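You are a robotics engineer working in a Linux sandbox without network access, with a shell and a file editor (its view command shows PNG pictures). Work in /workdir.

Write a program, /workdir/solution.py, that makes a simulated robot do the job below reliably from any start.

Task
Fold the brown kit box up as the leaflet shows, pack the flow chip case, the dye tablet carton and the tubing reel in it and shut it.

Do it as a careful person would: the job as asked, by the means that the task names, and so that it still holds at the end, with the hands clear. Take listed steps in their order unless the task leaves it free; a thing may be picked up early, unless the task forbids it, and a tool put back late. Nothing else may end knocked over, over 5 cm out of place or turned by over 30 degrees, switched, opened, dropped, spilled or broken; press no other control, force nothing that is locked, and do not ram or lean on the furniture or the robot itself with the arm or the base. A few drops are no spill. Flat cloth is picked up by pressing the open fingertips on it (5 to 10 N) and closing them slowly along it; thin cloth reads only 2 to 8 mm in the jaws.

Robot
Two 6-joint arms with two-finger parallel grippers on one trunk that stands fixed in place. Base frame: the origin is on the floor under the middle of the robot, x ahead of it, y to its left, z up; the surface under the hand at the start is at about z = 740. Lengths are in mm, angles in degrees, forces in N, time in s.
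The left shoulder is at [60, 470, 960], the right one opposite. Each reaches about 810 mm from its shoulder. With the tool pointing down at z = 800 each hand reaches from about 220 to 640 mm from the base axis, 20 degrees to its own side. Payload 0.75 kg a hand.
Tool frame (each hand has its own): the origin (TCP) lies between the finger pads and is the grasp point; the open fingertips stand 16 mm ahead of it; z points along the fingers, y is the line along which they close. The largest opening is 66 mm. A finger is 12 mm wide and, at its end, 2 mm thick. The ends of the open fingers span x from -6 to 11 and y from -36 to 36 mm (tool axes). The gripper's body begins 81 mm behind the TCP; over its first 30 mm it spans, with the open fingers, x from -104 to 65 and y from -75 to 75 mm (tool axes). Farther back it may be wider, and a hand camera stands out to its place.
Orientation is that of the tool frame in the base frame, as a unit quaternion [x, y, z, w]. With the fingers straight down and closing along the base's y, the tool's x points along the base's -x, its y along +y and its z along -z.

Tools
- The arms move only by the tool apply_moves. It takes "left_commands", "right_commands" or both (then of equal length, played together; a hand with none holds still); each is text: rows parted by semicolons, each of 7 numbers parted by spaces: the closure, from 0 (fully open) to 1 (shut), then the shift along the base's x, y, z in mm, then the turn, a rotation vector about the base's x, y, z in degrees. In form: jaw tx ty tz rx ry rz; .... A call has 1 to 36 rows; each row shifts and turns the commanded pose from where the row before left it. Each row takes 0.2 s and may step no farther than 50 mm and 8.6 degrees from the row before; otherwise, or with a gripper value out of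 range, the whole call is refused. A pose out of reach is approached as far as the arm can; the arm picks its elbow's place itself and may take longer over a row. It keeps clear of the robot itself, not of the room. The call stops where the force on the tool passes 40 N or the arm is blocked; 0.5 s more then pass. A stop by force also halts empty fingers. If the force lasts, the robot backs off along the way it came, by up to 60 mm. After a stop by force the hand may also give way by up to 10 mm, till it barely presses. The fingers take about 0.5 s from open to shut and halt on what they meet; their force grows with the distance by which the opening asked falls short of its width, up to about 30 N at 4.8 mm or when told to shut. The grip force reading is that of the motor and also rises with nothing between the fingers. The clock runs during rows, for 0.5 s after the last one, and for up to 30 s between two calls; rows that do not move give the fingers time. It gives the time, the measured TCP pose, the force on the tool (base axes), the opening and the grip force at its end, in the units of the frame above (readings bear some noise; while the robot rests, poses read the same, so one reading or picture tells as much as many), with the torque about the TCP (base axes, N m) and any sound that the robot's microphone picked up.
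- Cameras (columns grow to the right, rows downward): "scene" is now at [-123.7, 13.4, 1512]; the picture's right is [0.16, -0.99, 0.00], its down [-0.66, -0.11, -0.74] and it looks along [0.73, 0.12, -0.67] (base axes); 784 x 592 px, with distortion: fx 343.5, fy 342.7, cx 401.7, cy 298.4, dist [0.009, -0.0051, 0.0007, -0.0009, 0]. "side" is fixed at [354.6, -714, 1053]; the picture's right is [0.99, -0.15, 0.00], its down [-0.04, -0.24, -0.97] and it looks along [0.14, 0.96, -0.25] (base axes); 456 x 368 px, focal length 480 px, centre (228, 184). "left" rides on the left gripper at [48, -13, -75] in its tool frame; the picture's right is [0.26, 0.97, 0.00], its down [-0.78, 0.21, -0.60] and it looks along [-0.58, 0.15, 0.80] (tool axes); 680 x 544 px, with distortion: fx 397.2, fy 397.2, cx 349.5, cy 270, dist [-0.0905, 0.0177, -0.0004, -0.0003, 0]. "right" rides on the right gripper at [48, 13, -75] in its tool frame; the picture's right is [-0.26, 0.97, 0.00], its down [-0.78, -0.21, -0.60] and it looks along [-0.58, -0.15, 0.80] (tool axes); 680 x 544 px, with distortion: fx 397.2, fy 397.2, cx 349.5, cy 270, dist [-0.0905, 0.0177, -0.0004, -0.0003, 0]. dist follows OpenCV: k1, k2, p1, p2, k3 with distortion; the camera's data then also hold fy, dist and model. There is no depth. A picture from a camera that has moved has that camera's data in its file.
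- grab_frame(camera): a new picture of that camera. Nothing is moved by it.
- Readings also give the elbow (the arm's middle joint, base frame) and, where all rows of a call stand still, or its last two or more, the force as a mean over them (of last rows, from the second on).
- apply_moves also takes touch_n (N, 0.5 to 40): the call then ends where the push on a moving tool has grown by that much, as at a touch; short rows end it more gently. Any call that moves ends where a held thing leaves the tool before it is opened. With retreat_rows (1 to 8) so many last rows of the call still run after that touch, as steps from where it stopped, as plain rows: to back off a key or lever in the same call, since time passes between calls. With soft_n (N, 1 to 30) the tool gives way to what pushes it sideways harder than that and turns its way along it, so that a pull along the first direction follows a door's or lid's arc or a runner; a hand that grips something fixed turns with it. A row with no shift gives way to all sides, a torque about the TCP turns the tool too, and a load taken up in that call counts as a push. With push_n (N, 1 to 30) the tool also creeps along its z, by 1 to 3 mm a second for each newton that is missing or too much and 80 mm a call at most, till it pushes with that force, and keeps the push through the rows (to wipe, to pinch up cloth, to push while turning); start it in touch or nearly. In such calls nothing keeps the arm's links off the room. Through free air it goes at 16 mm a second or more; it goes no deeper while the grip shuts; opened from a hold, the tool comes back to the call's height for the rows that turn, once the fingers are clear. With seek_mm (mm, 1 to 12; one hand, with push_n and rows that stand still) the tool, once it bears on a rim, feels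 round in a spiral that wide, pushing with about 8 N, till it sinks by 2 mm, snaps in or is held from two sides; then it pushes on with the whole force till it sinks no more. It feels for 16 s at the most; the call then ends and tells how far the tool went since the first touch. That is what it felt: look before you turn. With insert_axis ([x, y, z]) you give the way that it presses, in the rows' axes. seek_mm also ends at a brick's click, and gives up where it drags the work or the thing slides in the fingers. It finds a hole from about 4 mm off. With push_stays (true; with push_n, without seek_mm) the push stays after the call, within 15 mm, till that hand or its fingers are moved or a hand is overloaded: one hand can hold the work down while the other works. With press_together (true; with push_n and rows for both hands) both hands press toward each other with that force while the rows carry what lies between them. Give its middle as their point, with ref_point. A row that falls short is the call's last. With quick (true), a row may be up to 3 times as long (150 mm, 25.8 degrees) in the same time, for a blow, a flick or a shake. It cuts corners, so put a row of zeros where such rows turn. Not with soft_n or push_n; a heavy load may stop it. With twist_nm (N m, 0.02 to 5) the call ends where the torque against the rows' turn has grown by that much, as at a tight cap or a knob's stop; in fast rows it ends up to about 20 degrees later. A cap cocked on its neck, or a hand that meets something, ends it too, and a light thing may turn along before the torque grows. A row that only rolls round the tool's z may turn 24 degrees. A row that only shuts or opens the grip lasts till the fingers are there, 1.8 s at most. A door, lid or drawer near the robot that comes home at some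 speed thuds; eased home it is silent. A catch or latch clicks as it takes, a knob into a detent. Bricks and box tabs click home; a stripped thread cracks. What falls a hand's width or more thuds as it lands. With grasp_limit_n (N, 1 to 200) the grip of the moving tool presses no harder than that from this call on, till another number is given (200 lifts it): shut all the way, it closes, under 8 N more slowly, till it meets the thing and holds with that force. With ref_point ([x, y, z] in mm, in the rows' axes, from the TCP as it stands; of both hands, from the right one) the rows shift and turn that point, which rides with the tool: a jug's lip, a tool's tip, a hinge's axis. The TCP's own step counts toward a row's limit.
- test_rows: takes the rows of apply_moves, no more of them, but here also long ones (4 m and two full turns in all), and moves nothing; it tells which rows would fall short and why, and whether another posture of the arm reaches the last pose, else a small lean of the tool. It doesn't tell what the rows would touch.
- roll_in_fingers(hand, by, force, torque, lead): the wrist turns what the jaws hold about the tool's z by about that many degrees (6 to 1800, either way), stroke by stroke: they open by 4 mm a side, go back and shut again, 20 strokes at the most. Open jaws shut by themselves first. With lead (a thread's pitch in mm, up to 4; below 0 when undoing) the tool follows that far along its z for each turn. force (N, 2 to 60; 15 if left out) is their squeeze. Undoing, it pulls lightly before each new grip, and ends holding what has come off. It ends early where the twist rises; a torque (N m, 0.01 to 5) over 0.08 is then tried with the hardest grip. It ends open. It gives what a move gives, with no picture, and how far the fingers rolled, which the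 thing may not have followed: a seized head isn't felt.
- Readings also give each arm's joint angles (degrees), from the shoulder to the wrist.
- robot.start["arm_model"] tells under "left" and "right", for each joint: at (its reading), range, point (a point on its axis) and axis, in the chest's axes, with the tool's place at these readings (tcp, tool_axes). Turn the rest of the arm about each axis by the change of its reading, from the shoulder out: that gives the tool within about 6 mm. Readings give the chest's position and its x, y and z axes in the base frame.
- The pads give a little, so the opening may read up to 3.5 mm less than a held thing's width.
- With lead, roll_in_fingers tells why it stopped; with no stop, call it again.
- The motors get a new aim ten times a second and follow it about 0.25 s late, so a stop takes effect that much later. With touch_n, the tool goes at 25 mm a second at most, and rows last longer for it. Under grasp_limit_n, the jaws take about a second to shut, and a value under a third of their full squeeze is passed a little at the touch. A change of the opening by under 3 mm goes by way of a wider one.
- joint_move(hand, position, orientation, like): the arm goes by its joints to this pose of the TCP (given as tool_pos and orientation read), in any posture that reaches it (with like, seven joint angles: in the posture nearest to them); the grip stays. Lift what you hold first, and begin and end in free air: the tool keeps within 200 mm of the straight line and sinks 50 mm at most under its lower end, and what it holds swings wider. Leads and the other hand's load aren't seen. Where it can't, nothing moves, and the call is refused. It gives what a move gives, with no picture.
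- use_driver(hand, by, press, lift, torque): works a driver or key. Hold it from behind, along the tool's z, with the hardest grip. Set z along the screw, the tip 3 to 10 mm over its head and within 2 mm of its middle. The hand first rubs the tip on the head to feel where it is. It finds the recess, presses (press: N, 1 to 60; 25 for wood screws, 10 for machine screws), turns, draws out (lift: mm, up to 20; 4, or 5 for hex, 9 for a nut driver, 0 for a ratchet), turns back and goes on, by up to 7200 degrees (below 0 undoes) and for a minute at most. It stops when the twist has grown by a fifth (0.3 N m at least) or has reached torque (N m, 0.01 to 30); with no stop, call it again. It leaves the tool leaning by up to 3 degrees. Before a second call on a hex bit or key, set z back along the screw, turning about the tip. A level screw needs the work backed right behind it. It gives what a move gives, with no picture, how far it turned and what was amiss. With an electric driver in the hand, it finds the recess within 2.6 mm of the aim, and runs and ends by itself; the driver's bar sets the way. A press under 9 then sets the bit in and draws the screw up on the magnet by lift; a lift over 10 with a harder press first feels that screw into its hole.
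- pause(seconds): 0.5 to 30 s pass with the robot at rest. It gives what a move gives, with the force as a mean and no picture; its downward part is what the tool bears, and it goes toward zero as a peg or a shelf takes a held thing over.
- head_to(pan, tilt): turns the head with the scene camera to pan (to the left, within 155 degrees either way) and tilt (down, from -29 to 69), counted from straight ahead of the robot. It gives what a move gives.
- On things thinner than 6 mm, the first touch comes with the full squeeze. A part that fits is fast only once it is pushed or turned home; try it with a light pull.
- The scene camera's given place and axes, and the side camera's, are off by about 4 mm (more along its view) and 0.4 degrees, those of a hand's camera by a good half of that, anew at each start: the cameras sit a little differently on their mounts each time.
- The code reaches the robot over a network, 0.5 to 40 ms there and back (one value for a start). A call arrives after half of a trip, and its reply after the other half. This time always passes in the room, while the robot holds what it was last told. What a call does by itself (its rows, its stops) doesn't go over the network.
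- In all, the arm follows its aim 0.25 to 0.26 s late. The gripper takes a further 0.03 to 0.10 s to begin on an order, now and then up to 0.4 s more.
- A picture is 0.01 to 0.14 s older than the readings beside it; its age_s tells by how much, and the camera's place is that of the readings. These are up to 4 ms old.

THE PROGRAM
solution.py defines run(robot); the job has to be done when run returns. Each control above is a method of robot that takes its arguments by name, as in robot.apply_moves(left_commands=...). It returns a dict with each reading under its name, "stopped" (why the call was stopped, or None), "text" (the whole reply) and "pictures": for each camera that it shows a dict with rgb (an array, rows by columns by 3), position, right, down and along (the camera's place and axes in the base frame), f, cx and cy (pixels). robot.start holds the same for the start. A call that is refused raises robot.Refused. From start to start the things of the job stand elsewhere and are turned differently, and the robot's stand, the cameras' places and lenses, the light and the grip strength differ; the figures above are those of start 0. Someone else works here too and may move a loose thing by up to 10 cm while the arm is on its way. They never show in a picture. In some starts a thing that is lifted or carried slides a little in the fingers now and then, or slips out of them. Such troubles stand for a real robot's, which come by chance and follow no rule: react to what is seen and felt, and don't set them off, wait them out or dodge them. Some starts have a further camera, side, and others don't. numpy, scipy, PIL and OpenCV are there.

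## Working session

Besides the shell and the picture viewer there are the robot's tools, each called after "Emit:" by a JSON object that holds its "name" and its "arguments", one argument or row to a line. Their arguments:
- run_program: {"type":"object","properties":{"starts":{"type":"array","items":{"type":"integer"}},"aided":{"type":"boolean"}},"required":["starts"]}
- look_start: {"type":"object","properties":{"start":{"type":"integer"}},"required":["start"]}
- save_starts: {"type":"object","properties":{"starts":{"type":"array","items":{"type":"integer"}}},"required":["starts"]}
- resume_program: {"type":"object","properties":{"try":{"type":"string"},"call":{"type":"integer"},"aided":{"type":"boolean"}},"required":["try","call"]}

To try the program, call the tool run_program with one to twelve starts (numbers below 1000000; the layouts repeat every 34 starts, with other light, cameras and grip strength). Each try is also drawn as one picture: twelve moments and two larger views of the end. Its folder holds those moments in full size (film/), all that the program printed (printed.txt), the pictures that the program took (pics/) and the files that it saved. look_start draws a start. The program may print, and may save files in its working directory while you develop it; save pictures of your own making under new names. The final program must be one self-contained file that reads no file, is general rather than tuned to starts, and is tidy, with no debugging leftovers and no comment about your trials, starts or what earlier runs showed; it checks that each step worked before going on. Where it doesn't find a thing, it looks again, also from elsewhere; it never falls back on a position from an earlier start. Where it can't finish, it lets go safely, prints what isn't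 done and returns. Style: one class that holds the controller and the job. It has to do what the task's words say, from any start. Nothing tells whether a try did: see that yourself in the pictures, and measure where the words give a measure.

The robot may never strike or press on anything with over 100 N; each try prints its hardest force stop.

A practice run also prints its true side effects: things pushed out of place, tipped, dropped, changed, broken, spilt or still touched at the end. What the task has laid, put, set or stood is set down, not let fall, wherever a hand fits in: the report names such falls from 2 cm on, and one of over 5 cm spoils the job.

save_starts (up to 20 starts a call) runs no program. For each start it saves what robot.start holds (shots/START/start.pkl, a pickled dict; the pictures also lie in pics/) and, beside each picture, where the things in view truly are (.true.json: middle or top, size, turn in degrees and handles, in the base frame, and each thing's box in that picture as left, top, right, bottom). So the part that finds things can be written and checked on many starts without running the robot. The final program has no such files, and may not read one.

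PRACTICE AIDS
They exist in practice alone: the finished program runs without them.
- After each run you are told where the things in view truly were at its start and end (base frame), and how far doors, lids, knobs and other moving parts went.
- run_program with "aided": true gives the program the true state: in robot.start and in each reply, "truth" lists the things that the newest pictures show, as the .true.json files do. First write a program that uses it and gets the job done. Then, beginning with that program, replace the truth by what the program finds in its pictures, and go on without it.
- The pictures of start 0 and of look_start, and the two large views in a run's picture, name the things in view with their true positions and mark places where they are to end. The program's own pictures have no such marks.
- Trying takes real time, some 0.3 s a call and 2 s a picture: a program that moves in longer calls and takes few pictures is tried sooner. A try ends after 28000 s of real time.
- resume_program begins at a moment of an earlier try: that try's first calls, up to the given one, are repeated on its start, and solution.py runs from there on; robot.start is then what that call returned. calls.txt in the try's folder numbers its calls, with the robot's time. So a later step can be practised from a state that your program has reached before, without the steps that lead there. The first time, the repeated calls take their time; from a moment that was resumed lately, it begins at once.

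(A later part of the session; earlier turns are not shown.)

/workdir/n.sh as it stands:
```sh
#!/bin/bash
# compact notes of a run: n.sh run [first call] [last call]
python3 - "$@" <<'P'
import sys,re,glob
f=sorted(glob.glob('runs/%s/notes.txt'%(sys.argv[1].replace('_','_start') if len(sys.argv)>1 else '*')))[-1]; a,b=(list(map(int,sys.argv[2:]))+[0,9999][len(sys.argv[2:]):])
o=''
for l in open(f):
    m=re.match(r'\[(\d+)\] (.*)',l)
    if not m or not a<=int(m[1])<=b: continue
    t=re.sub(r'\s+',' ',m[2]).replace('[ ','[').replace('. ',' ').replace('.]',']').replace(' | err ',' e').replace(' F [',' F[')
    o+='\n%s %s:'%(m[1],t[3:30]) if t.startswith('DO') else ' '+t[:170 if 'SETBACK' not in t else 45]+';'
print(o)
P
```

```bash
cd /workdir && cat dev/main.py
```

```text
    # ------------------------------------------------------------------ moving things

    def sliding(self, hold, source, goal):
        """A task: take this hold of what lies in the frame source, slide it into the frame goal and let go."""
        way_there, T = difference(source, goal)[[0, 1, 2, 5]], inverse(self.box) @ source
        frames = [T @ flat(*part * way_there) @ inverse(T) for part in steps(0, 1, 0.25)]

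        def make(*values):
            path = hold[0](*values)
            back = [way._replace(folds=None) for way in path[::-1]]
            return path + [placed(T, back)[0] for T in frames[1:-1]] + placed(frames[-1], back)
        return make, hold[1]

    def fingering(self, name, source):
        """A task: press both fingertips on top of a thing."""
        length, width, height = SIZES[name]

        def make(flip, lean, twist):
            way = Way(np.zeros(3), turn(EZ, twist + 90 * flip) @ turn(EY, lean) @ DOWN, length - 26)
            way = raised(way, height / 2 - lowest(way))
            return placed(inverse(self.box) @ source, [raised(way, 12), way, way._replace(force=-4 * EZ)])
        return make, [(-45, 0, 45), (-100, 0, 100) if length == width else (-15, 0, 15)]

    def slide(self, plan):
        self.note('slide', plan.hand, plan.cost, np.round(plan.values) if plan.hand else '')
        if plan.cost > HARDEST:
            raise RuntimeError("the hands cannot slide it")
        paths = {hand: placed(self.box, path) for hand, path in ((plan.hand, plan.path), (OTHER[plan.hand], plan.hold)) if path}
        for hand, path in paths.items():
            self.travel(hand, path[0], 3)
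        self.confirm_box()
        self.move(paths, 6)
        self.park(*paths)

    def slide_box(self, goal):
        """Slide the box by its front wall, or till that is locked with a hand pressed on either end."""
        if self.angles["front"] > 80:
            self.slide(self.choose(HANDS, *self.sliding(self.front_grip(), self.box, goal)))
        else:
            ends = (-170, -150, -40) if self.angles["front"] < 8 else (-45, -35, -10), (85, 105, 115)
            holds = [self.sliding(self.pressing("base", (-60, 0, 60), vs, 5), self.box, goal) for vs in ends]
            self.slide(self.team(self.roles()[:1], *holds))
        self.box = goal
        self.observe()

    def carrying(self, name, source, goal):
        """A task: take a thing across its width and set it down at the goal, turned any way, or else in its place in the box."""
        length, width, height = SIZES[name]
        source, disc, boxed = inverse(self.box) @ source, length == width, goal is None
        near, v, yaw = SLOTS[name]
        goal = flat(-near * np.sign(self.box[0, 0]), v, CARD + height / 2, yaw) if boxed else inverse(self.box) @ goal

        def make(flip, lean, twist, spin):
            grip = Way(np.zeros(3), turn(EZ, twist * disc + 90 + 90 * flip) @ turn(EY, lean) @ DOWN, min(width + 22, OPENING))
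            grip = raised(grip, (1.5 if disc else 4) - height / 2 - lowest(grip))
            take, = placed(source, [grip])
            give, = placed(goal @ flat(0, 0, 0, 180 * round(spin / 180) if boxed and not disc else spin), [drawn(grip, 0, width + 8)])
            return [take, raised(take, 25), raised(give, 65 if boxed else 25), give]
        return make, [(-40, 0, 40), (-100, 0, 100), (-180, 0, 180)]

    def in_box(self, T):
        return self.angles["front"] > 80 and np.abs(difference(self.box, T)[:2]).max() < 75

    def find_things(self, pictures):
        """Note where these pictures show the things. One that is seen outside the box does not count as packed."""
        for name in SIZES:
            _, self.things[name] = max((self.find_thing(cam, name) for cam in pictures), key=lambda seen: seen[0])
            if self.things[name] is None:
                del self.things[name]
            elif not self.in_box(self.things[name]):
                self.packed.discard(name)

    def observe(self, *names):
        """Look at the box and the things with all cameras, turning the head if need be. True if one has been moved."""
        before = {"box": self.box, **{name: T for name, T in self.things.items() if name not in self.packed}}
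        for pan, tilt in GAZES[::-1]:
            pictures = [self.look(camera) for camera in CAMERAS]
            if self.track(pictures, *names) or any(self.track(pictures, *CHAINS[name]) for name in ("back", "front")):
                self.find_things(pictures)
                now = {**before, "box": self.box, **self.things}
                return any(np.linalg.norm((now[name] - T)[:3, 3]) > 30 for name, T in before.items())
            self.reply = self.call("head_to", pan=pan, tilt=tilt)
        raise RuntimeError("the box is not to be seen")

    def search(self, name):
        """Look for a thing from above the different parts of the table."""
        for y, hand in itertools.product((100, 300, 500), HANDS):
            if name not in self.things:
                R = turn(EY, -25) @ turn(EZ, 180 - 30 * SIDE[hand]) @ DOWN
                with contextlib.suppress(RuntimeError):
                    self.travel(hand, Way(np.array([400.0, SIDE[hand] * y, 1010]), R), 50)
                    self.find_things([self.look(hand), self.look("scene")])
                self.park(hand)
        if name not in self.things:
            raise RuntimeError(f"the {name} is not to be seen")

    def move_thing(self, name, goal=None):
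        """Pick a thing up after a close look at it and set it down at the goal. One that lies too far off is slid nearer."""
        source, (length, width, height) = self.things.pop(name), SIZES[name]
        if self.choose(HANDS, *self.carrying(name, source, source)).cost > 1:
            if self.in_box(source):
                return self.packed.add(name)
            return self.slide(self.choose(HANDS, *self.sliding(self.fingering(name, source), source, self.free_spot(source, []))))
        plan = self.arrange(lambda: self.choose(HANDS, *self.carrying(name, source, goal), tries=600))
        hand = plan.hand
        self.travel(hand, self.backed(hand, self.viewpoint(hand, source[:3, 3], self.box[:3, :3] @ plan.path[0].R, 150), 35, 0), 8)
        _, seen = self.find_thing(self.look(hand), name)
        if seen is None or np.linalg.norm((seen - source)[:3, 3]) > 40:
            raise RuntimeError(f"the {name} is not where it was")
        seen = seen @ flat(0, 0, 0, 180 * round((heading(source) - heading(seen)) / 180))
        self.note('seen', difference(source, seen)[[0, 1, 5]], _)
        take, lifted, over, give = placed(self.box, self.carrying(name, seen, goal)[0](*plan.values))
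        self.reach(hand, [lifted])
        self.move({hand: [take]}, 6)
        if self.miss(hand)[2] > 7:
            raise RuntimeError(f"the fingers have come down on the {name}")
        take, lifted, over, held = (drawn(way, 0, 0.0) for way in (take, lifted, over, give))
        self.move({hand: [take] * 6}, 45, grasp_limit_n=15)
        self.check_grip(hand, name)
        self.move({hand: [lifted]}, 8)
        self.check_grip(hand, name)
        self.travel(hand, over, 1.5, length)
        self.check_grip(hand, name)
        self.follow(hand, [raised(held, 22), raised(held, -1)], 7)
        self.move({hand: [give] * 3 + [drawn(give, over.p[2] - give.p[2], give.opening)]}, 8, grasp_limit_n=200)
        if goal is None:
            self.packed.add(name)

    def check_grip(self, hand, name):
        if self.reply[hand + "_opening"] < 10:
            raise RuntimeError(f"the {name} is not in the fingers")

    def free_spot(self, source, zones):
        """The nearest place within easy reach that is clear of these zones, the blank, the leaflet and the things."""
        spots = TOP_VIEW[55:115:3, 35:-35:3].reshape(-1, 3)
        apart = np.linalg.norm(spots[:, None, :2] - self.room_points()[::3, :2], axis=2).min(1)
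        room = np.min([apart - 105, within(self.table, spots) - 70]
                      + [-within(zone, spots) - 45 for zone in zones + [footprint(self.box)]], 0)
        x, y, _ = spots[np.argmin(np.linalg.norm(spots - source[:3, 3], axis=1) - 20 * np.minimum(room, 0))]
        return flat(x, y, source[2, 3], heading(source))

    # ------------------------------------------------------------------ the job

    def withdraw(self):
        """Set down and let go of whatever is held, and draw both hands back along their fingers."""
        for hand in HANDS:
            way, gap = self.aim[hand], self.reply[hand + "_opening"]
            if np.linalg.norm(way.p - self.park_pose(hand).p) < 5:
                continue
            if way.opening == 0 and gap > 28:
                with contextlib.suppress(RuntimeError):
                    self.move({hand: [raised(way, TABLE_Z + 4 - lowest(way))]}, 5, touch_n=10)
            way = drawn(self.aim[hand], 0, min(max(way.opening, gap + 12), OPENING))
            with contextlib.suppress(RuntimeError):
                self.move({hand: [way, way, self.backed(hand, way, 5, 45)]}, 8, grasp_limit_n=200)

    def attempt(self, action, *arguments):
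        """Do something, let go if it goes wrong, and take the hands out of the way."""
        self.note('DO', action.__name__, *[a for a in arguments if np.isscalar(a)])
        try:
            action(*arguments)
        except RuntimeError as setback:
            print("Setback:", setback)
            self.note('SETBACK', setback)
            self.withdraw()
        self.angles["tipped"] = 0
        self.park(*HANDS)

    def fold(self, name, least, action, *arguments, peak=None):
        """Fold a panel, again and farther if need be, till it is seen to rest at this angle at least."""
        more = 0
        for _ in range(5):
            if self.angles[name] >= least - more / 2:
                return
            self.attempt(action, *arguments, *[peak + more] if peak else [])
            if self.observe(*CHAINS.get(name, [name])) and self.angles["back"] < 80:
                self.make_room()
            more += 4 * (self.angles[name] > least - 12)
        if self.angles[name] < least - more / 2:
            raise RuntimeError(f"the {name} panel does not stay folded")

    def station(self):
        """Where the blank is best folded: lying across, between the hands, on the table and clear of the leaflet."""
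        side = -np.sign(self.box[1, 1])

        def fault(at):
            box = flat(at[0], side * at[1], self.box[2, 3], 90 + 90 * side + at[2])
            gap = -within(footprint(box), self.leaflet[self.leaflet[:, 2] < TABLE_Z + 5]).max(initial=-999)
            edge = within(self.table, carry(box, [(0, -180, 0), (0, 315, 0)])).min()
            hindering = within(carry(box, WORK_ZONE), [T[:3, 3] for T in self.things.values()]) > -25
            return (np.sum(((np.array(at) - (392, 60, 0)) / (25, 20, 8)) ** 2) + 0.4 * hindering.sum()
                    + 10 * short(gap, 90) + 100 * short(gap, 25) + 100 * short(edge, 125)), box

        return min(map(fault, itertools.product(range(300, 460, 5), range(30, 91, 10), range(-16, 17, 4))), key=lambda f: f[0])[1]

    def survey(self):
        """Find the blank, the table and the leaflet and calibrate the arms, turning the head if need be."""
        for hand in sorted(HANDS, key=lambda hand: -SIDE[hand] * self.aim[hand].p[1]):
            self.aim[hand] = self.park_pose(hand)
            self.posture[hand] = self.solve(hand, self.aim[hand])
            self.anchor(hand, self.posture[hand])
        for pan, tilt in GAZES[:1] + GAZES:
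            self.reply = self.call("head_to", pan=pan, tilt=tilt)
            scene = self.look("scene")
            if self.find_blank(scene):
                self.find_room(scene)
                if self.calibrate(scene):
                    return self.observe()
        raise RuntimeError("the box is not to be seen")

    def make_room(self):
        """Put the things out of the way and slide the blank to its station."""
        goal = self.station()
        self.note('station', goal[:2, 3], heading(goal))
        slides = 0
        for _ in range(10):
            swept = np.float32(np.vstack([footprint(self.box), footprint(goal)])[:, :2])
            zones = [carry(goal, WORK_ZONE), cv2.convexHull(swept)[:, 0]]
            hindering = [name for name, T in self.things.items()
                         if name not in self.packed and max(within(zone, [T[:3, 3]]) for zone in zones) > -25]
            if hindering:
                source = self.things.pop(hindering[0])
                spot, self.things[hindering[0]] = self.free_spot(source, zones), source
                self.attempt(self.move_thing, hindering[0], spot)
            elif np.abs(difference(goal, self.box) / (7, 12, 9, 9, 9, 3)).max() > 1 + slides / 3:
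                slides += 1
                self.attempt(self.slide_box, goal)
            else:
                return
            self.observe()

    def fold_tray(self):
        for name in self.near_and_far("side")[::-1]:
            if self.angles[name] < 18:
                self.fold("lid", 13, self.cock_lid, peak=70)
                self.fold(name, 18, self.start_side, name)
            self.fold(name, 79, self.fold_side, name, peak=146)
        for name in ("fear+", "fear-"):
            self.fold(name, 78, self.fold_ear, name, peak=150)
        self.fold("front", 28, self.raise_front)
        self.fold("front", 89, self.roll_over)
        for name in ("bear+", "bear-"):
            self.fold(name, 88, self.fold_ear, name, peak=161)

    def fold_lid(self):
        if max(self.angles["wing+"], self.angles["wing-"]) < 25:
            self.fold("back", 30, self.raise_back, peak=91)
        for name in self.near_and_far("wing"):
            ranges = np.sort(PANELS[name].outward[0] * np.array([(26, 30, 33), (45, 75, 95)]))
            self.fold(name, 28, self.lead_panel, name, 24, ranges, *[{"back": 28, "lid": 24, name: a} for a in (90, 50)])
        self.fold("flap", 36, self.lead_panel, "flap", 20, [(-20, 0, 20), (-40, 0, 40)],
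                  {"back": 5, "lid": 0, "flap": 90}, {"back": 5, "lid": 5, "flap": 50})
        for name in ("wing+", "wing-"):
            self.fold(name, 87, self.fold_on_lid, name, peak=153)
        self.fold("flap", 60, self.fold_on_lid, "flap", peak=114)
        self.fold("back", 30, self.raise_back, peak=80)

    def pack(self):
        for _ in range(12):
            left = [name for name in SLOTS if name not in self.packed]
            if not left:
                return
            name = max(left, key=lambda name: name in self.things and self.in_box(self.things[name]))
            self.search(name)
            self.attempt(self.move_thing, name)
            self.observe()
        raise RuntimeError("not all things are in the box")

    def do_job(self):
        stages = {"finding the box": self.survey, "making room": self.make_room, "folding the walls": self.fold_tray,
                  "folding the lid": self.fold_lid, "packing": self.pack, "shutting": lambda: self.fold("lid", 86, self.shut)}
        for done, stage in enumerate(stages.values()):
            try:
                stage()
            except RuntimeError as reason:
                self.withdraw()
                with contextlib.suppress(RuntimeError):
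                    self.park(*HANDS)
                return print(f"Not done: {', '.join(list(stages)[done:])} ({reason}).")
        print("The box is folded, packed and shut.")
```

```bash
cd /workdir && cat dev/ctl.py dev/plan.py
```

```text
class KitPacker:
    """Controller of the two arms, and the job."""

    def __init__(self, robot):
        self.robot = robot
        self.reply = robot.start
        self.offset = {h: np.zeros(6) for h in HANDS}
        self.stand = {h: np.eye(4) for h in HANDS}
        self.mount = {h: np.zeros(6) for h in HANDS + ("scene",)}
        self.lead = {h: LEAD.copy() for h in HANDS}
        self.lags = {h: [] for h in HANDS}
        self.command, self.aim, self.posture, self.way, self.trim = {}, {}, {}, {}, {}
        for hand in HANDS:
            self.take_over(hand, self.reply[hand + "_opening"])
        self.box, self.angles = np.eye(4), dict.fromkeys(PANELS, 0.0)
        self.things, self.packed, self.table, self.leaflet = {}, set(), NOWHERE, NOWHERE
        self.rng, self.clicks, self.grey = np.random.default_rng(0), 0, {}

    def call(self, control, **arguments):
        try:
            return getattr(self.robot, control)(**arguments)
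        except self.robot.Refused as refusal:
            raise RuntimeError(f"{control} was refused: {refusal}") from None

    # ------------------------------------------------------------------ arms

    def read_pose(self, hand):
        return pose(Rotation.from_quat(self.reply[hand + "_orientation"]).as_matrix(), self.reply[hand + "_tool_pos"])

    def read_angles(self, hand):
        s = -SIDE[hand]
        told = np.delete(self.reply[hand + "_joint angles"], 2) * [s, 1, 1, s, 1, s]
        finer = arm_angles(hand, self.read_pose(hand), told)
        return finer if finer is not None and np.abs(finer - told).max() < 2 else told

    def tip(self, hand, q=None):
        """The calibrated frame midway between the ends of the fingers."""
        q = self.read_angles(hand) if q is None else q
        return self.stand[hand] @ arm_frames(hand, q + self.offset[hand])[-1] @ pose(p=TIP)

    def take_over(self, hand, opening):
        """Go on from where the hand is."""
        T = self.tip(hand)
        self.command[hand], self.posture[hand] = self.read_pose(hand), self.read_angles(hand)
        self.aim[hand] = Way(T[:3, 3], T[:3, :3], opening)
        self.way[hand], self.trim[hand] = np.zeros(6), np.zeros(6)

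    def solve(self, hand, way, like=None):
        """Motor angles for a waypoint, or None."""
        like = (0, 0, 0, 0, 90, 0) if like is None else like + self.offset[hand]
        q = arm_angles(hand, inverse(self.stand[hand]) @ pose(way.R, way.p - way.R @ TIP), like)
        if q is None:
            return None
        q = q - self.offset[hand]
        return q if np.all(q > JOINT_RANGE[0]) and np.all(q < JOINT_RANGE[1]) else None

    def rows(self, paths, pace):
        """Cut the hands' paths into rows of at most pace mm that are played together."""
        rows = {h: [] for h in paths}
        for k in range(max(map(len, paths.values()))):
            ends, count = {}, 1
            for hand, path in paths.items():
                whole = [self.aim[hand]] + list(path)
                ends[hand] = a, b = [whole[min(i, len(path))] for i in (k, k + 1)]
                count = max(count, np.linalg.norm(b.p - a.p) / pace, abs(b.opening - a.opening) / (1.5 * pace),
                            np.linalg.norm(rotvec(b.R @ a.R.T)) / min(7.0, 1 + pace / 2),
                            np.linalg.norm(b.force - a.force) / 6)
            for hand in paths:
                rows[hand] += [between(*ends[hand], t) for t in steps(0, 1, 1.001 / count)[1:]]
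        return rows

    def plan(self, paths, pace=30):
        """The commanded poses for these paths, or None if the arms cannot follow them.

        Each motor is aimed beyond its goal by what friction, the arm's weight and the force asked take up."""
        plans = {}
        for hand, rows in self.rows(paths, pace).items():
            q, sense, plans[hand] = self.posture[hand], self.way[hand], []
            for way in rows:
                goal = self.solve(hand, way, q)
                if goal is None or np.abs(goal - q).max() > 25:
                    return None
                goal = goal + self.trim[hand]
                q, sense = goal, np.clip(sense + (goal - q) / 0.05, -1, 1)
                weight, push = joint_torques(q, way.force)
                causes = [0.85 * sense, 0.85 * sense * np.abs(weight - push), weight, np.ones(6)]
                lead = (self.lead[hand] * causes).sum(0) + push / STIFFNESS
                plans[hand].append((arm_frames(hand, q + lead)[-1], way, q, sense))
        return plans

    def spell(self, hand, plan):
        """The text of a plan's rows, which count as commanded from now on."""
        lines = []
        for T, self.aim[hand], self.posture[hand], self.way[hand] in plan:
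            before = self.command[hand]
            shift, spin = T[:3, 3] - before[:3, 3], rotvec(T[:3, :3] @ before[:3, :3].T)
            shift *= 49.9 / max(np.linalg.norm(shift), 49.9)
            spin *= 8.5 / max(np.linalg.norm(spin), 8.5)
            row = np.round([1 - np.clip(self.aim[hand].opening / OPENING, 0, 1), *shift, *spin], 3)
            lines.append(" ".join(f"{v:.3f}" for v in row))
            self.command[hand] = pose(from_rotvec(row[4:]) @ before[:3, :3], before[:3, 3] + row[1:4])
        return "; ".join(lines)

    def move(self, paths, pace=30, **options):
        """Lead the hands through their waypoints. Card that slides out between the fingers does not end the move."""
        plans = self.plan(paths, pace)
        if plans is None:
            raise RuntimeError(f"no reach to {[np.round(path[-1].p).tolist() for path in paths.values()]}")
        while any(plans.values()):
            self.reply = self.call("apply_moves", **{h + "_commands": self.spell(h, plans[h][:36]) for h in plans}, **options)
            self.clicks += self.reply.get("heard", "").count("click")
            done, stopped = 36, self.reply["stopped"] or "out of reach" * ("out of reach" in self.reply["text"])
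            if "held thing" in stopped:
                self.note('stop', stopped[:30])
                for hand in HANDS:
                    self.anchor(hand)
                count = max(map(len, plans.values()))
                done = min(int((re.findall(r"row (\d+)", stopped) or [36])[0]), count - 1)
                plans = {h: plans.get(h) or self.plan({h: [self.aim[h]]})[h] * count for h in HANDS}
            elif stopped:
                for hand in HANDS:
                    self.take_over(hand, self.aim[hand].opening)
                raise RuntimeError("a move ended early: " + stopped)
            plans = {h: plan[done:] for h, plan in plans.items()}

    def learn_lag(self, hand):
        """Refit the lead to what the motors, at rest in free air, have lagged behind their commands."""
        q, before = self.read_angles(hand), self.lead[hand].copy()
        weight = joint_torques(q)[0]
        causes = [self.way[hand], self.way[hand] * np.abs(weight), weight, np.ones(6)]
        self.lags[hand].append(causes + [arm_angles(hand, self.command[hand], q) - q])
        seen = np.array(self.lags[hand][-40:])
        for i in range(6):
            A, prior = seen[:, :4, i], np.diag((0.2 / LEAD_SPREAD[:, i]) ** 2)
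            self.lead[hand][:, i] = np.linalg.solve(A.T @ A + prior, A.T @ seen[:, 4, i] + prior @ LEAD[:, i])
        self.lead[hand][:2] = np.maximum(self.lead[hand][:2], 0)
        change = ((before - self.lead[hand]) * causes).sum(0)
        self.trim[hand], self.posture[hand] = self.trim[hand] + change, self.posture[hand] + change

    def miss(self, hand):
        return self.tip(hand)[:3, 3] - self.aim[hand].p

    def correct(self, hand, gain, most):
        """Trim the later commands, by so many degrees at most, against what the motors now lack."""
        lack = self.solve(hand, self.aim[hand], self.posture[hand]) - self.read_angles(hand)
        self.trim[hand] = np.clip(self.trim[hand] + gain * lack, -most, most)

    def reach(self, hand, path, near=1.0):
        """Move through free air, slow down and come to rest this near to the goal."""
        self.trim[hand] = np.zeros(6)
        rows = [self.aim[hand]] + self.rows({hand: path}, 40)[hand]
        self.move({hand: rows[1:-1] + [between(*rows[-2:], t) for t in (0.5, 0.8, 0.95, 1)]}, 45)
        self.learn_lag(hand)
        for _ in range(3):
            if np.linalg.norm(self.miss(hand)) > near:
                self.correct(hand, 0.8, 1.5)
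                self.move({hand: rows[-1:]})

    def follow(self, hand, path, pace, most=0.8):
        """Go from waypoint to waypoint, making up for what the card holds the hand back."""
        for way in path:
            self.move({hand: [way]}, pace)
            self.correct(hand, 0.5, most)

    @staticmethod
    def park_pose(hand):
        """Out of the way, with the hand's camera looking at the middle of the table."""
        return Way(np.array([340.0, SIDE[hand] * 350, 980]), turn(EZ, -105 * SIDE[hand]) @ DOWN)

    def anchor(self, hand, q=None):
        """Command the arm to these joint angles, or to those that it has, so that later rows count from a known pose."""
        q = self.read_angles(hand) if q is None else q
        T, s = arm_frames(hand, q + self.lead[hand][2] * joint_torques(q)[0] + self.lead[hand][3])[-1], -SIDE[hand]
        self.reply = self.call("joint_move", hand=hand, like=np.insert(q * [s, 1, 1, s, 1, s], 2, 0).tolist(),
                               position=T[:3, 3].tolist(), orientation=Rotation.from_matrix(T[:3, :3]).as_quat().tolist())
        self.command[hand], self.way[hand] = T, np.zeros(6)

    # ------------------------------------------------------------------ choosing poses

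    def card_points(self, folds):
        """Points, in the box's axes, on the edges of the panels that have these new angles, and on those of all others."""
        if folds is None:
            return NOWHERE, NOWHERE
        return folded_rims(tuple(self.angles.items()), tuple((name, round(a)) for name, a in folds.items()))

    def room_points(self):
        return np.vstack([PLATE, self.leaflet] + [carry(T, shell(-SIZES[name] / 2, SIZES[name] / 2, 12))
                                                  for name, T in self.things.items() if name not in self.packed])

    def cost(self, hand, path, room, other, limit=np.inf):
        """How near a path comes to the arm's limits, the room, the card and the other hand: 0 is easy, 1 is barely to be done."""
        worst, q = 0.0, None
        for local in path[::-1] if len(path) < 5 else path[::-2] + path[:1]:
            way, = placed(self.box, [local])
            q, after = self.solve(hand, way), q
            if q is None or q[4] < 0 or after is not None and len(path) > 4 and np.abs(q - after).max() > 90:
                return HOPELESS + np.linalg.norm(way.p - WRIST_TO_TCP * way.R[:, 2] - SHOULDER[hand]) / 30
            touched, others = self.card_points(way.folds)
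            worst = max(worst, short([*(JOINT_RANGE[1] - q), *(q - JOINT_RANGE[0]), q[4] - 12], 18)
                        + short((HAND_SHELL @ way.R[2]).min() + way.p[2] - TABLE_Z - 5, 25)
                        + short(clearance(way, room), (12, 30)) + short(np.subtract(clearance(way, other), 12), 35)
                        + short(np.add(clearance(local, others), (2, 0)), (6, 20))
                        + short(np.add(clearance(local, touched), (7, 0)), (5, 15)))
            if worst > limit:
                break
        return worst

    def choose(self, hands, make, ranges, other=NOWHERE, tries=160, avoid=NOWHERE):
        """The best plan that make gives for values in these ranges (low, liked, high)."""
        low, liked, high = np.array(ranges, float).T
        room, best = np.vstack([self.room_points(), avoid]), Plan(np.inf)
        for k in range(tries):
            hand, flip = hands[k // 2 % len(hands)], (-1) ** k
            x = liked if k < 2 * len(hands) else self.rng.uniform(low, high)
            if k > tries / 2 and best.cost < HOPELESS:
                hand, (flip, *x) = best.hand, best.values
                x = np.clip(self.rng.normal(x, (high - low) * (1.1 - k / tries) / 3), low, high)
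            path = make(flip, *x)
            cost = 0.2 * np.sum(((x - liked) / (high - low)) ** 2)
            cost += self.cost(hand, path, room, other, best.cost - cost)
            if cost < best.cost:
                best = Plan(cost, hand, path, (flip, *x))
            if best.cost < 0.03 + 0.15 * k / tries:
                break
        return best

    def pressing(self, panel, us, vs, force, against=np.zeros(3), opening=0.0):
        """A task: press the fingertips on a panel, within these ranges on the blank, till it lies on the table."""
        lifted = [self.angles["back"], self.angles["lid"] + 6] if panel == "lid" else [0, 0]
        stages = [{"tipped": 0, "back": a, "lid": b} for a, b in steps(lifted, [0, 0], 12) if b > 8]

        def make(flip, u, v, lean_x, lean_y=0, twist=0):
            way = Way(np.array([u, v, CARD]), leaning(flip, lean_x, lean_y, twist), opening)
            way = raised(way, CARD - lowest(way))
            down = [way._replace(p=carry(panel_frame(panel, folds), way.p), folds=folds) for folds in stages]
            return [raised((down + [way])[0], 8), *down, way, way._replace(force=-force * EZ),
                    way._replace(force=against - force * EZ)]
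        return make, [us, vs, *LEANS[:1 if opening else 3]]

    def pinching(self, name, radius, angle, along, aside=0.0):
        """A task: take a wall between the fingers, down to this distance from its crease."""
        H = self.hinge(name)

        def make(flip, place, lean):
            way = jaws(H, radius * spoke(angle) + place * EY + aside * spoke(angle + 90), angle, lean, flip, 0.0,
                       folds=FRONT_DONE if name == "front" else {name: angle})
            return [drawn(way, (66 - radius) / spoke(lean)[0], 34), drawn(way, 0, 34), way, way]
        return make, [along, (-48, 0, 48)]

    def front_grip(self):
        return self.pinching("front", 12, 90, (-40, 0, 40), 3.4)

    def front_press(self):
        """A task: press both fingertips on top of the front wall, from the front, where the lid does not come."""
        H = self.hinge("top", {"front": 90})

        def make(flip, along, tilt):
            R = facing(-spoke(-tilt), flip * EY)
            point = [CARD / 2, along, 2.5] + TIP_WIDTH / 2 * spoke(90 - tilt)
            way = Way(carry(H, point), H[:3, :3] @ R, 50.0, folds=FRONT_DONE)
            return [raised(drawn(way, 22, 50), 3), raised(way, 3), way, way._replace(force=-14 * EZ), way._replace(force=2 * EY - 14 * EZ)]
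        return make, [(-20, 0, 20), (30, 45, 55)]

    @staticmethod
    def tab_press():
        """A task: lay the ends of the shut fingers across the inner wall's crease and press it down."""
        def make(flip, along, lean_x, lean_y):
            way = Way(np.array([along, -69.5, 57.0]), leaning(flip, lean_x, lean_y, 0), 0.0, folds=FRONT_DONE)
            return [raised(way, 8), way, way._replace(force=-24 * EZ)]
        return make, [(-55, 0, 55), (-20, 0, 20), (-48, 0, 48)]

    def team(self, hands, work, hold):
        """The best plan for one of these hands to do the first task while the other hand does the second."""
        best, apart = Plan(np.inf), {}
        middle = carry(self.box, hold[0](1, *np.array(hold[1])[:, 1])[-1].p)
        for attempt, hand in itertools.product(range(4), hands):
            if best.cost < 0.15 * attempt:
                break
            if attempt % 2 == 0:
                apart[hand] = shell(*middle + np.outer([-1, 1], [60, 20, 60]) + [0, -SIDE[hand] * (130 - 25 * attempt), 120], 30)
            first = self.choose([hand], *work, apart[hand])
            if first.cost > HOPELESS:
                best = min(best, first, key=lambda plan: plan.cost)
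                continue
            path = first.path
            moved = np.vstack([self.card_points(way.folds)[0] for way in path[::-2]])
            swept = np.vstack([hand_points(way) for way in path[::-2] + [raised(path[0], 40)]])
            second = self.choose([OTHER[hand]], *hold, carry(self.box, swept), 60 * len(hold[1]), carry(self.box, moved[moved[:, 2] > 10]))
            apart[hand] = carry(self.box, hand_points(second.path[-1]))
            cost = self.cost(hand, path, self.room_points(), NOWHERE) + second.cost
            best = min(best, first._replace(cost=cost, hold=second.path), key=lambda plan: plan.cost)
        return best

    def glide(self, hand, a, b):
        """Waypoints from a to b with all joints turning evenly."""
        ends = [self.solve(hand, way) for way in (a, b)]
        if ends[0] is None or ends[1] is None:
            return None
        count = max(np.abs(ends[1] - ends[0]) @ [1, 1, 1, 0.7, 0.7, 0.7] / 9, 1)
        frames = [(t, self.tip(hand, ends[0] + t * (ends[1] - ends[0]))) for t in steps(0, 1, 1 / count)[1:]]
        return [Way(T[:3, 3], T[:3, :3], a.opening + t * (b.opening - a.opening)) for t, T in frames]

    def backed(self, hand, way, up, back):
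        """The waypoint raised and drawn back along the fingers, or less of it if the arm does not reach that."""
        toward = unit((SHOULDER[hand] - way.p) * [1, 1, 0])
        for share, inward in itertools.product((1, 0.6), (0, 0.2, 0.5, 1)):
            moved = Way(way.p + up * (EZ + inward * toward) - share * back * way.R[:, 2], way.R, way.opening)
            if self.solve(hand, moved) is not None:
                return moved
        return Way(*way[:3])

    def travel(self, hand, goal, near=1.0, load=0.0):
        """Go through free air to a waypoint, over whatever is in the way. A load in the fingers is this long."""
        goal, start = Way(*goal[:3]), Way(*self.aim[hand][:3])
        other, best, self.trim[hand] = hand_points(self.aim[OTHER[hand]]), (np.inf, None), np.zeros(6)
        around = np.vstack([self.room_points(), carry(self.box, self.card_points({})[1])])
        for height, back, aside in itertools.product((0, 45, 90, 140, 220, 290), (0, 50), (False, True)):
            stops = [self.backed(hand, w, max(TABLE_Z + height - w.p[2] + back * w.R[2, 2], 0), back) for w in (start, goal)]
            stops[1:1] = [self.park_pose(hand)._replace(opening=goal.opening)] * aside
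            legs = [self.glide(hand, a, b) for a, b in zip(stops, stops[1:])]
            if None in legs or best[0] < height / 3000 + aside / 5:
                continue
            out, home = (self.backed(hand, w, 0, back) for w in (start, goal))
            path = [out, stops[0], *sum(legs, []), home, goal]
            path = [a for a, b in zip(path, path[1:]) if np.abs(a.p - b.p).max() + 50 * np.abs(a.R - b.R).max() > 1] + [goal]
            cost = 0.0
            for way in self.rows({hand: path}, 25)[hand]:
                free = np.clip(min(np.linalg.norm(way.p - w.p) for w in (start, goal)) / 80, 0.05, 1)
                under = around[np.linalg.norm((around - way.p)[:, :2], axis=1) < 0.6 * load, 2]
                cost = max(cost, short(np.add(clearance(way, around), 25 * (1 - free)), 25)
                           + short(np.subtract(clearance(way, other), 10), 25)
                           + short(hand_points(way)[:, 2].min() - TABLE_Z + 20 * (1 - free), 20)
                           + short(way.p[2] - under.max(initial=0) - 4, 12))
            cost += height / 3000 + back / 2000 + aside / 5
            if cost < best[0] and self.plan({hand: path}, 40):
                best = cost, path
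        if best[0] > 2.5:
            raise RuntimeError(f"no free way for the {hand} hand")
        self.note("travel", hand, best[0]) if best[0] > .6 else 0
        self.reach(hand, best[1], near)

    def park(self, *hands):
        for hand in hands:
            if np.linalg.norm(self.aim[hand].p - self.park_pose(hand).p) > 5:
                self.travel(hand, self.park_pose(hand), 50)
                self.anchor(hand)

    @contextlib.contextmanager
    def holding(self, hands, work, hold, tipped=False):
        """Take hold of the box and keep it while one of these hands works; gives that hand, its path and its values."""
        held = {"tipped": 1, "back": -2.0, "lid": (self.angles["lid"] + self.angles["back"]) / 2} if tipped else {}
        plan = self.arrange(lambda: self.team(hands, work, hold), held)
        holder = OTHER[plan.hand]
        self.travel(holder, placed(self.box, plan.hold)[0], 4)
        self.confirm_box(plan.hand)
        hold = placed(self.box, plan.hold)
        self.move({holder: hold[1:]}, 6)
        self.angles.update(held)
        self.track([self.look("scene"), self.look(plan.hand)], *["lid"] * tipped)
        yield plan.hand, placed(self.box, plan.path), plan.values
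        self.move({holder: [way for way in hold[::-1] if not way.force.any()]}, 6)

    def confirm_box(self, *hands):
        """Make sure, just before touching it, that the box is still where it was."""
        before = self.box
        if not self.track([self.look(camera) for camera in ("scene", *hands)]) or np.abs(difference(before, self.box)).max() > 7:
            self.box = before
            raise RuntimeError("the box has been moved")

    def arrange(self, planner, folds=()):
        """What the planner gives for the box with these angles. If it lacks room, the box is first slid to where there is."""
        box, angles, room = self.box, self.angles, KDTree(self.room_points())

        @functools.cache
        def option(x, y, yaw):
            place = flat(*box[:3, 3] + (x, y, 0), heading(box) + yaw)
            if (x or y or yaw) and (room.query(carry(place, self.card_points({})[1]))[0].min() < 16
                                    or within(self.table, carry(place, [(0, -76, 0), (0, 200, 0)])).min() < 75):
                return Plan(np.inf), place
            self.box, self.angles = place, {**angles, **dict(folds)}
            plan = planner()
            self.box, self.angles = box, angles
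            return plan, place

        plan, sizes = option(0, 0, 0)[0], np.array([28, 35, 12])
        if plan.cost > EASY:
            shift, _ = climb(lambda x: -max(option(*x)[0].cost, 0.4) - 0.3 * np.linalg.norm(x / sizes), np.zeros(3), np.diag(sizes), 1)
            self.note('shift', plan.cost, shift, option(*shift)[0].cost)
            if shift.any():
                self.slide_box(option(*shift)[1])
                box, angles = self.box, self.angles
                option.cache_clear()
                plan = option(0, 0, 0)[0]
        self.note('plan', plan.hand, plan.cost, np.round(plan.values) if plan.hand else '')
        if plan.cost > HARDEST:
            raise RuntimeError("the hands have no room")
        return plan
```

```bash
cd /workdir && cat e23.py e25.py build.py dry.py; cat dev/dbg.py; (OMP_NUM_THREADS=1 timeout 300 python3 dry.py 14 | cut -c1-600)
```

```text
def experiment(d):
    if not RESUME:
        d.survey(); d.note('cal', d.residual); d.make_room()
    d.fold_tray(); d.fold_lid(); d.pack()
    d.fold('lid', 86, d.shut); d.note('END', d.reply.get('time_s'))
def experiment(d):
    d.attempt(d.shut); d.observe(*CHAINS['lid']); d.note('angles', *['%s=%d'%(k,d.angles[k]) for k in CHAINS['lid']]); d.wait(20); d.observe()
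import sys,re,os
# build.py experiment.py [rundir tag]
src=''.join(open('dev/'+f).read() for f in ('kin.py','ctl.py','vis.py','plan.py','job.py','main.py','dbg.py') if os.path.exists('dev/'+f))+open(sys.argv[1]).read()
if len(sys.argv)>2:
    n=int(sys.argv[3]) if sys.argv[3].isdigit() else int(re.findall(r'\[(\d+)\] MARK %s '%re.escape(sys.argv[3]),open(f'runs/{sys.argv[2]}/notes.txt').read())[-1])
    src+='\nRESUME=(%r,%d)\n'%(open(f'runs/{sys.argv[2]}/state_{sys.argv[3]}.pkl','rb').read(),n); print('call',n)
else: src+='\nRESUME=None\n'
open('solution.py','w').write(src); compile(src,'s','exec')
# dry run of the whole job against an ideal robot: dry.py starts... (V=1 for all notes)
import sys,pickle,os,time,io,re,numpy as np,multiprocessing as mp
sys.path.insert(0,'/workdir/dev'); from util import truth,start
os.makedirs('/tmp/dry',exist_ok=True)
src=''.join(open('dev/'+f+'.py').read() for f in ('kin','ctl','vis','plan','job','main')); os.chdir('/tmp/dry'); exec(compile(src,'src','exec'))
class D(KitPacker):
    score=0
    def read_angles(s,h): return s.posture[h]-s.trim[h] if h in s.trim else KitPacker.read_angles(s,h)
    learn_lag=say=check_grip=lambda *a,**k:None
    track=lambda *a:True
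    def look(s,n): return KitPacker.look(s,n)
    def note(s,*a): s.log.append(a)
    def find_things(s,*a): s.things=dict(s.world)
    def find_thing(s,c,n): return 1,s.world[n]
    def sliding(s,hold,source,goal):
        for n,T in s.world.items():
            if T is source: s.world[n]=goal; s.slid=1
        return super().sliding(hold,source,goal)
    def move_thing(s,n,goal=None):
        s.slid=0; super().move_thing(n,goal)
        if not s.slid: s.packed.add(n) if goal is None else s.world.update({n:goal})
    def attempt(s,action,*a):
        k=len(s.log); lid=s.angles['lid']; super().attempt(action,*a)
        if any(l[0]=='SETBACK' for l in s.log[k:]): return
        n=a[0] if a and isinstance(a[0],str) else ''
        s.angles.update({'cock_lid':{'lid':34},'start_side':{n:35,'lid':lid*.63},'fold_side':{n:83},'fold_ear':{n:92},'raise_front':{'front':48,'top':10,'inner':8},'roll_over':FRONT_DONE,
          'raise_back':{'back':44,'lid':33},'lead_panel':{n:47,'back':32,'lid':26} if n!='flap' else {n:45,'back':0,'lid':17},'fold_on_lid':{n:68 if n=='flap' else 92,'lid':11},'shut':{'lid':92,'back':89,'flap':86}}.get(action.__name__,{}))
def job(k):
    st=start(k); T=truth(k)
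    class R:
        Refused=Exception; start=st
        def __getattr__(s,k): return lambda **kw: dict(st,stopped=None,text='',left_force=np.zeros(3),right_force=np.zeros(3))
    d=D(R()); d.log=[]; t=time.process_time(); sys.stdout=io.StringIO()
    d.world={n:flat(*T[n]['centre'],T[n]['yaw']) for n in SIZES}
    try:
        d.calibrate=lambda c: setattr(d,'look',lambda *a:True) or True; d.survey()
        d.make_room()
        if not os.environ.get('ROOM'): d.fold_tray(); d.fold_lid()
        else: d.angles.update(FRONT_DONE,**{'bear+':92,'bear-':92,'wing+':92,'wing-':92,'flap':68,'back':50,'lid':26})
        d.pack()
        if not os.environ.get('ROOM'): d.attempt(d.shut)
    except Exception as e:
        import traceback; d.log.append(('EXC',repr(e)[:120],[(f.name,f.lineno) for f in traceback.extract_tb(e.__traceback__)][:0:-1][:3]))
    out='%d (%.0fs):'%(k,time.process_time()-t); do=''
    for l in d.log:
        if l[0]=='DO': do=l[1][:6]+':'+''.join(x[:5] for x in l[2:3] if isinstance(x,str)); out+=' mv' if l[-1] is True else ''
        elif l[0] in('plan','slide','carry','travel'):
            c=[x for x in l if isinstance(x,float)][0]
            if c>.9 or os.environ.get('V') or l[0]=='slide' and 'move' in do: out+=' %s%s=%.1f'%(do,'' if l[0] in('plan','carry') else '/'+l[0],c)
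        elif l[0]=="seen": pass
        elif l[0]=='shift': out+=' %s<%.1f %d,%d,%d>'%(do,l[1],*l[2])
        elif l[0]=='station': out+=' @%d,%d,%d'%(*l[1],l[2]%360)
        else: out+=' [%s %s]'%(do,' '.join(map(str,l))[:200 if l[0]=='EXC' else 30])
    return out[:int(os.environ.get('W',400))]
for o in mp.Pool(2).imap(job,map(int,sys.argv[1:])): print(o)


np.set_printoptions(precision=2, suppress=True, linewidth=200)
SHORT = {'right side':'side+','left side':'side-','right front ear':'fear+','left front ear':'fear-','right back ear':'bear+','left back ear':'bear-','front wall':'front','wall top':'top','inner wall':'inner','back wall':'back','lid':'lid','lid flap':'flap','right lid wing':'wing+','left lid wing':'wing-'}
def truth_angles(T):
    A = {SHORT[k[14:]]: t['now'] for k, t in T.items() if k[14:] in SHORT}
    for k, t in T.items():
        n = SHORT.get(k[14:], '')
        if 'ear' in n and 'side' + n[-1] not in A and 'brown kit box' in T:
            a = np.array(t['axis']) @ turn(EZ, T['brown kit box']['yaw']); s = 1 if n[-1] == '+' else -1
            a = a * s * (1 if n[0] == 'b' else -1); A['side' + n[-1]] = math.degrees(math.atan2(math.hypot(a[1], a[2]), s * a[0]))
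    if 'back' not in A and 'brown kit box lid' in T and T['brown kit box']['tilt'] < 2: A['back'] = math.degrees(math.asin(min(1, (T['brown kit box lid']['pivot'][2] - 741.5) / 51.1)))
    return A
class Spy:
    def __init__(self, robot):
        self.r = robot; self.start = robot.start; self.n = 0; self.log = []; self.truth = {}; self.npic = 0
        self.eat(robot.start)
    def eat(self, r):
        self.fresh = [t['name'] for t in r.get('truth', [])]
        for t in r.get('truth', []): self.truth[t['name']] = t
    def __getattr__(self, k):
        def f(**kw):
            self.n += 1
            r = getattr(self.r, k)(**kw); self.eat(r)
            self.log.append((k, kw, {a: b for a, b in r.items() if a != 'pictures'}))
            for l in r['text'].splitlines():
                if 'sound' in l or 'heard' in l or 'microphone' in l: OUT.write('[%d] %s\n' % (self.n, l))
            return r
        return f
OUT = open('notes.txt', 'w')
class Dev(KitPacker):
    def __init__(self, robot):
        super().__init__(Spy(robot)); self.robot.Refused = robot.Refused; self.shots = []
    def note(self, *a):
        OUT.write('[%d] ' % self.robot.n + ' '.join('%.2f' % x if isinstance(x, float) else str(x) for x in a) + '\n'); OUT.flush()
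    def true_box(self):
        b = self.robot.truth['brown kit box']; return pose(turn(EZ, b['yaw']), [*b['centre'][:2], TABLE_Z])
    def true_angles(self):
        return truth_angles({k: self.robot.truth[k] for k in self.robot.fresh})
    def tell(self, tag, hand=None):
        s = ''
        if 'brown kit box' in self.robot.truth:
            b = self.robot.truth['brown kit box']
            s = 'box %d %d %d y%d t%d ' % (*b['centre'], b['yaw'], b['tilt']) + ' '.join('%s=%.1f' % kv for kv in sorted(self.true_angles().items()) if abs(kv[1]) > .25)
        if hand:
            s += ' | tip %s err %s F %s' % (carry(inverse(self.box), self.tip(hand)[:3, 3]).round(1), ((self.tip(hand)[:3, 3] - self.aim[hand][0]) @ self.box[:3, :3]).round(1), (np.array(self.reply[hand + '_force']) @ self.box[:3, :3]).round(1))
        self.note(tag, s)
    def say(self, tag, hand=None, cam='scene'):
        if self.robot.truth: self.look(cam); self.report(tag, hand, self.true_angles())
    def report(self, tag, hand, now):
        last = self.__dict__.setdefault('said', {})
        b = self.robot.truth['brown kit box']; now['box'] = np.array([*b['centre'], b['yaw'], b['tilt']])
        now.update({k[:3]: np.array([*t['centre'], t['yaw'], t['tilt']]) for k, t in self.robot.truth.items() if k in SIZES})
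        s = ' '.join('%s=%s' % (k, np.round(v).astype(int)) for k, v in sorted(now.items()) if np.abs(wrap(v - last.get(k, 0))).max() > 2.4)
        last.update({k: v for k, v in now.items() if np.abs(wrap(v - last.get(k, 0))).max() > 2.4})
        if hand: s += ' | err %s F %s o %.0f' % (((self.tip(hand)[:3, 3] - self.aim[hand][0]) @ self.box[:3, :3]).round().astype(int), (np.array(self.reply[hand + '_force']) @ self.box[:3, :3]).round().astype(int), self.reply[hand + '_opening'])
        self.note(tag, s)
    def cheat(self, seen):
        got = truth_angles(seen); self.angles.update(got)
        A, B = [], []
        for k, t in seen.items():
            if k[14:] in SHORT and 'wing' not in k:
                A.append(hinge_frame(SHORT[k[14:]], self.angles)[:3, 3]); B.append(t['pivot'])
        T = self.true_box()
        x = least_squares(lambda x: (carry(nudged(T, [x[0], x[1], 0, 0, 0, x[2]]), A) - B)[:, :2].ravel(), np.zeros(3)).x
        T = nudged(T, [x[0], x[1], 0, 0, 0, x[2]])
        if 'bias' not in self.__dict__: self.bias = self.box @ inverse(T)
        self.box = self.bias @ T
    def track(self, pictures, *names):
        seen = {}
        for s in self.shots[-len(pictures):]: seen.update(s['truth']); s['track'] = (tuple(c['name'] for c in pictures), names)
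        ok = super().track(pictures, *names)
        if not ok or self.score < .8: self.note('TRACK', ok, self.score)
        if 'brown kit box' in seen and self.things:
            box, angles = self.box, dict(self.angles); self.cheat(seen); e = difference(self.box, box)[[0, 1, 5]]; A = truth_angles(seen)
            bad = {k: round(angles[k] - v) for k, v in A.items() if abs(angles[k] - v) > (15 if k in ('top', 'inner') else 7)}
            if len(pictures) == 3: self.report('=>', None, A)
            if np.abs(e).max() > 3 or bad and len(pictures) == 3: self.note('ERR', e.round(), *['%s%+d' % kv for kv in bad.items()])
            self.box, self.angles = box, angles
        elif len(pictures) == 3:
            last = self.__dict__.setdefault('said2', {}); now = dict(self.angles, box=np.array([*self.box[:2, 3], heading(self.box)]))
            new = {k: v for k, v in now.items() if np.abs(v - last.get(k, 0)).max() > 3.5}; last.update(new)
            self.note('~>', *['%s=%s' % (k, np.round(v).astype(int)) for k, v in new.items()])
        return ok
    def observe(self, *names):
        r = super().observe(*names); self.mark(str(self.robot.n)); r and self.note('MOVED'); len(self.things) < 3 and self.note('things', list(self.things)); return r
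    def why(self, hand, path, other):
        out = {}
        for loc in path:
            way, = placed(self.box, [loc]); q = self.solve(hand, way); t, o = self.card_points(way.folds)
            if q is None: return 'no reach'
            for k, v in dict(q=short([*(JOINT_RANGE[1] - q), *(q - JOINT_RANGE[0]), q[4] - 12], 18), table=short((HAND_SHELL @ way.R[2]).min() + way.p[2] - TABLE_Z - 5, 25), room=short(clearance(way, self.room_points()), (12, 30)), hand=short(np.subtract(clearance(way, other), 12), 35), card=short(np.add(clearance(loc, o), (2, 0)), (6, 20)), own=short(np.add(clearance(loc, t), (7, 0)), (5, 15))).items(): out[k] = max(out.get(k, 0), v)
        return ' '.join('%s %.1f' % kv for kv in out.items() if kv[1] > .15)
    def state(self):
        s = {k: v for k, v in self.__dict__.items() if k not in ('robot', 'shots', 'reply')}
        s['aim'] = {h: tuple(w) for h, w in self.aim.items()}
        return pickle.loads(pickle.dumps(s))
    def look(self, name):
        cam = super().look(name)
        self.shots.append(dict({k: v for k, v in cam.items() if not (isinstance(v, np.ndarray) and v.size > 100)}, n=self.robot.n, state=self.state(), reply={k: v for k, v in self.reply.items() if k != 'pictures'}, truth={k: self.robot.truth[k] for k in self.robot.fresh}))
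        return cam
    def move(self, paths, *a, **k):
        super().move(paths, *a, **k)
        self.robot.log[-1][2]['ctl'] = {h: (self.command[h], self.way[h], self.posture[h] - self.trim[h], self.aim[h].force) for h in paths}
    def mark(self, tag):
        pickle.dump(self.state(), open('state_%s.pkl' % tag, 'wb')); tag.isdigit() or self.note('MARK ' + tag, 't', self.reply.get('time_s'))
    def restore(self, blob, n):
        self.__dict__.update(pickle.loads(blob)); self.robot.n = n
        self.aim = {h: Way(*w) for h, w in self.aim.items()}
        if self.lead['left'].shape != LEAD.shape: self.lead = {h: LEAD.copy() for h in HANDS}; self.lags = {h: [] for h in HANDS}
    def finish(self):
        pickle.dump((self.shots, self.robot.log), open('log.pkl', 'wb'))
def run(robot):
    d = Dev(robot)
    try:
        if RESUME: d.restore(*RESUME)
        experiment(d)
    except Exception as e:
        import traceback; d.note('EXC', repr(e)[:150], [(f.name, f.lineno) for f in traceback.extract_tb(e.__traceback__)][:1:-1][:4]); print('EXCEPTION')
    d.finish()
tn=lambda a: math.tan(math.radians(a)); sn=lambda a: math.sin(math.radians(a)); cs=lambda a: math.cos(math.radians(a))
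14 (81s): @390,60,180 [roll_o: press 0.3079681177354943 [  1.] move_t:tubin<1.2 0,-35,0> move_t:tubin/slide=0.1 move_t:tubin/travel=1.0 move_t:tubin/travel=1.0
```

```bash
cd /workdir && python3 build.py e25.py 056_start17 743
```

```text
call 743
```

Emit:
{"name": "resume_program", "arguments": {
  "try": "056_start17",
  "call": 743,
  "aided": true
}}

```text
start 17: the program ran to its end; ended at 1677 s after 48 calls; force stops 0; side effects: none; picture: runs/057_start17/film.png
truly, at the start (base frame, mm): brown kit box middle [399.0, 62.0, 741.0], turned -166.0 degrees; flow chip case middle [298.0, 317.0, 749.0], turned -8.0 degrees; brown kit box inside top [399.0, 60.0, 743.0], turned -166.0 degrees; dye tablet carton middle [571.0, 390.0, 749.0], turned -29.0 degrees; tubing reel middle [479.0, -303.0, 749.0], turned 74.0 degrees; brown kit box inner wall middle [359.0, 216.0, 741.0], turned to -0.0 degrees (shut 90.0, open 0.0); brown kit box wall top middle [366.0, 189.0, 741.0], turned to -0.0 degrees (shut 90.0, open 0.0); brown kit box front wall middle [373.0, 161.0, 741.0], turned to -0.0 degrees (shut 90.0, open 0.0); brown kit box left front ear middle [477.0, 187.0, 741.0], turned to -0.0 degrees (shut 90.0, open 0.0); brown kit box right back ear middle [320.0, -64.0, 741.0], turned to 0.0 degrees (shut 90.0, open 0.0); brown kit box right side middle [295.0, 35.0, 741.0], turned to -0.0 degrees (shut 90.0, open 0.0); brown kit box right lid wing middle [355.0, -159.0, 741.0], turned to 0.0 degrees (shut 90.0, open 0.0); brown kit box back wall middle [424.0, -38.0, 741.0], turned to -0.0 degrees (shut 90.0, open 0.0); brown kit box right front ear middle [269.0, 134.0, 741.0], turned to -0.0 degrees (shut 90.0, open 0.0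); brown kit box lid middle [448.0, -132.0, 741.0], turned to 0.0 degrees (shut 90.0, open 0.0); brown kit box left side middle [502.0, 88.0, 741.0], turned to -0.0 degrees (shut 90.0, open 0.0)
truly, at the end (base frame, mm): brown kit box middle [354.0, 52.0, 741.0], turned -171.0 degrees; flow chip case middle [320.0, 48.0, 752.0], turned 99.0 degrees; brown kit box inside top [354.0, 50.0, 743.0], turned -171.0 degrees; dye tablet carton middle [380.0, 74.0, 752.0], turned 8.0 degrees; tubing reel middle [386.0, 20.0, 752.0], turned 82.0 degrees; brown kit box wall top middle [343.0, 125.0, 793.0], turned to 80.8 degrees (shut 90.0, open 0.0); brown kit box front wall middle [343.0, 128.0, 767.0], turned to 89.5 degrees (shut 90.0, open 0.0); brown kit box left front ear middle [395.0, 132.0, 767.0], turned to 89.6 degrees (shut 90.0, open 0.0); brown kit box inner wall middle [344.0, 121.0, 768.0], turned to 98.3 degrees (shut 90.0, open 0.0); brown kit box lid flap middle [344.0, 116.0, 765.0], turned to 84.8 degrees (shut 90.0, open 0.0); brown kit box right front ear middle [291.0, 117.0, 767.0], turned to 89.6 degrees (shut 90.0, open 0.0); brown kit box lid middle [355.0, 45.0, 789.0], turned to 94.9 degrees (shut 90.0, open 0.0); brown kit box left side middle [435.0, 64.0, 767.0], turned to 89.7 degrees (shut 90.0, open 0.0); brown kit box left lid wing middle [429.0, 59.0, 770.0], turned to 94.8 degrees (shut 90.0, open 0.0); brown kit box right side middle [274.0, 40.0, 767.0], turned to 89.7 degrees (shut 90.0, open 0.0); brown kit box right lid wing middle [280.0, 36.0, 770.0], turned to 92.4 degrees (shut 90.0, open 0.0)
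truly, parts that move: brown kit box inner wall turns from 90 (shut) to 0 (open) degrees: -0 at the start, -0 to 103.8 on the way, 98.3 at the end; brown kit box wall top turns from 90 (shut) to 0 (open) degrees: -0 at the start, -0.1 to 97.1 on the way, 80.8 at the end; brown kit box front wall turns from 90 (shut) to 0 (open) degrees: -0 at the start, -0.1 to 91 on the way, 89.5 at the end; brown kit box left front ear turns from 90 (shut) to 0 (open) degrees: -0 at the start, -9.9 to 145.8 on the way, 89.6 at the end; brown kit box right back ear turns from 90 (shut) to 0 (open) degrees: 0 at the start, -17.4 to 156.4 on the way, 89.7 at the end; brown kit box right side turns from 90 (shut) to 0 (open) degrees: -0 at the start, -0 to 142.5 on the way, 89.7 at the end; brown kit box right lid wing turns from 90 (shut) to 0 (open) degrees: 0 at the start, -0.2 to 155.9 on the way, 92.4 at the end; brown kit box back wall turns from 90 (shut) to 0 (open) degrees: -0 at the start, -3 to 90.5 on the way, 87.7 at the end
```

```bash
cd /workdir && ./n.sh | cut -c1-250
```

```text
743 shut: plan right 0.02 [1 0 0]; rise back=71 lid=44 e[0 1 0] F[2 2 2] o 45; rise back=79 lid=49 e[0 1 -1] F[2 2 1] o 45; rise back=88 e[0 0 0] F[3 3 2] o 45; rise lid=60 e[0 0 0] F[0 1 1] o 45; ajar lid=67 e[0 -1 1] F[1 2 2] o 45; bent flap=106 e[
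```

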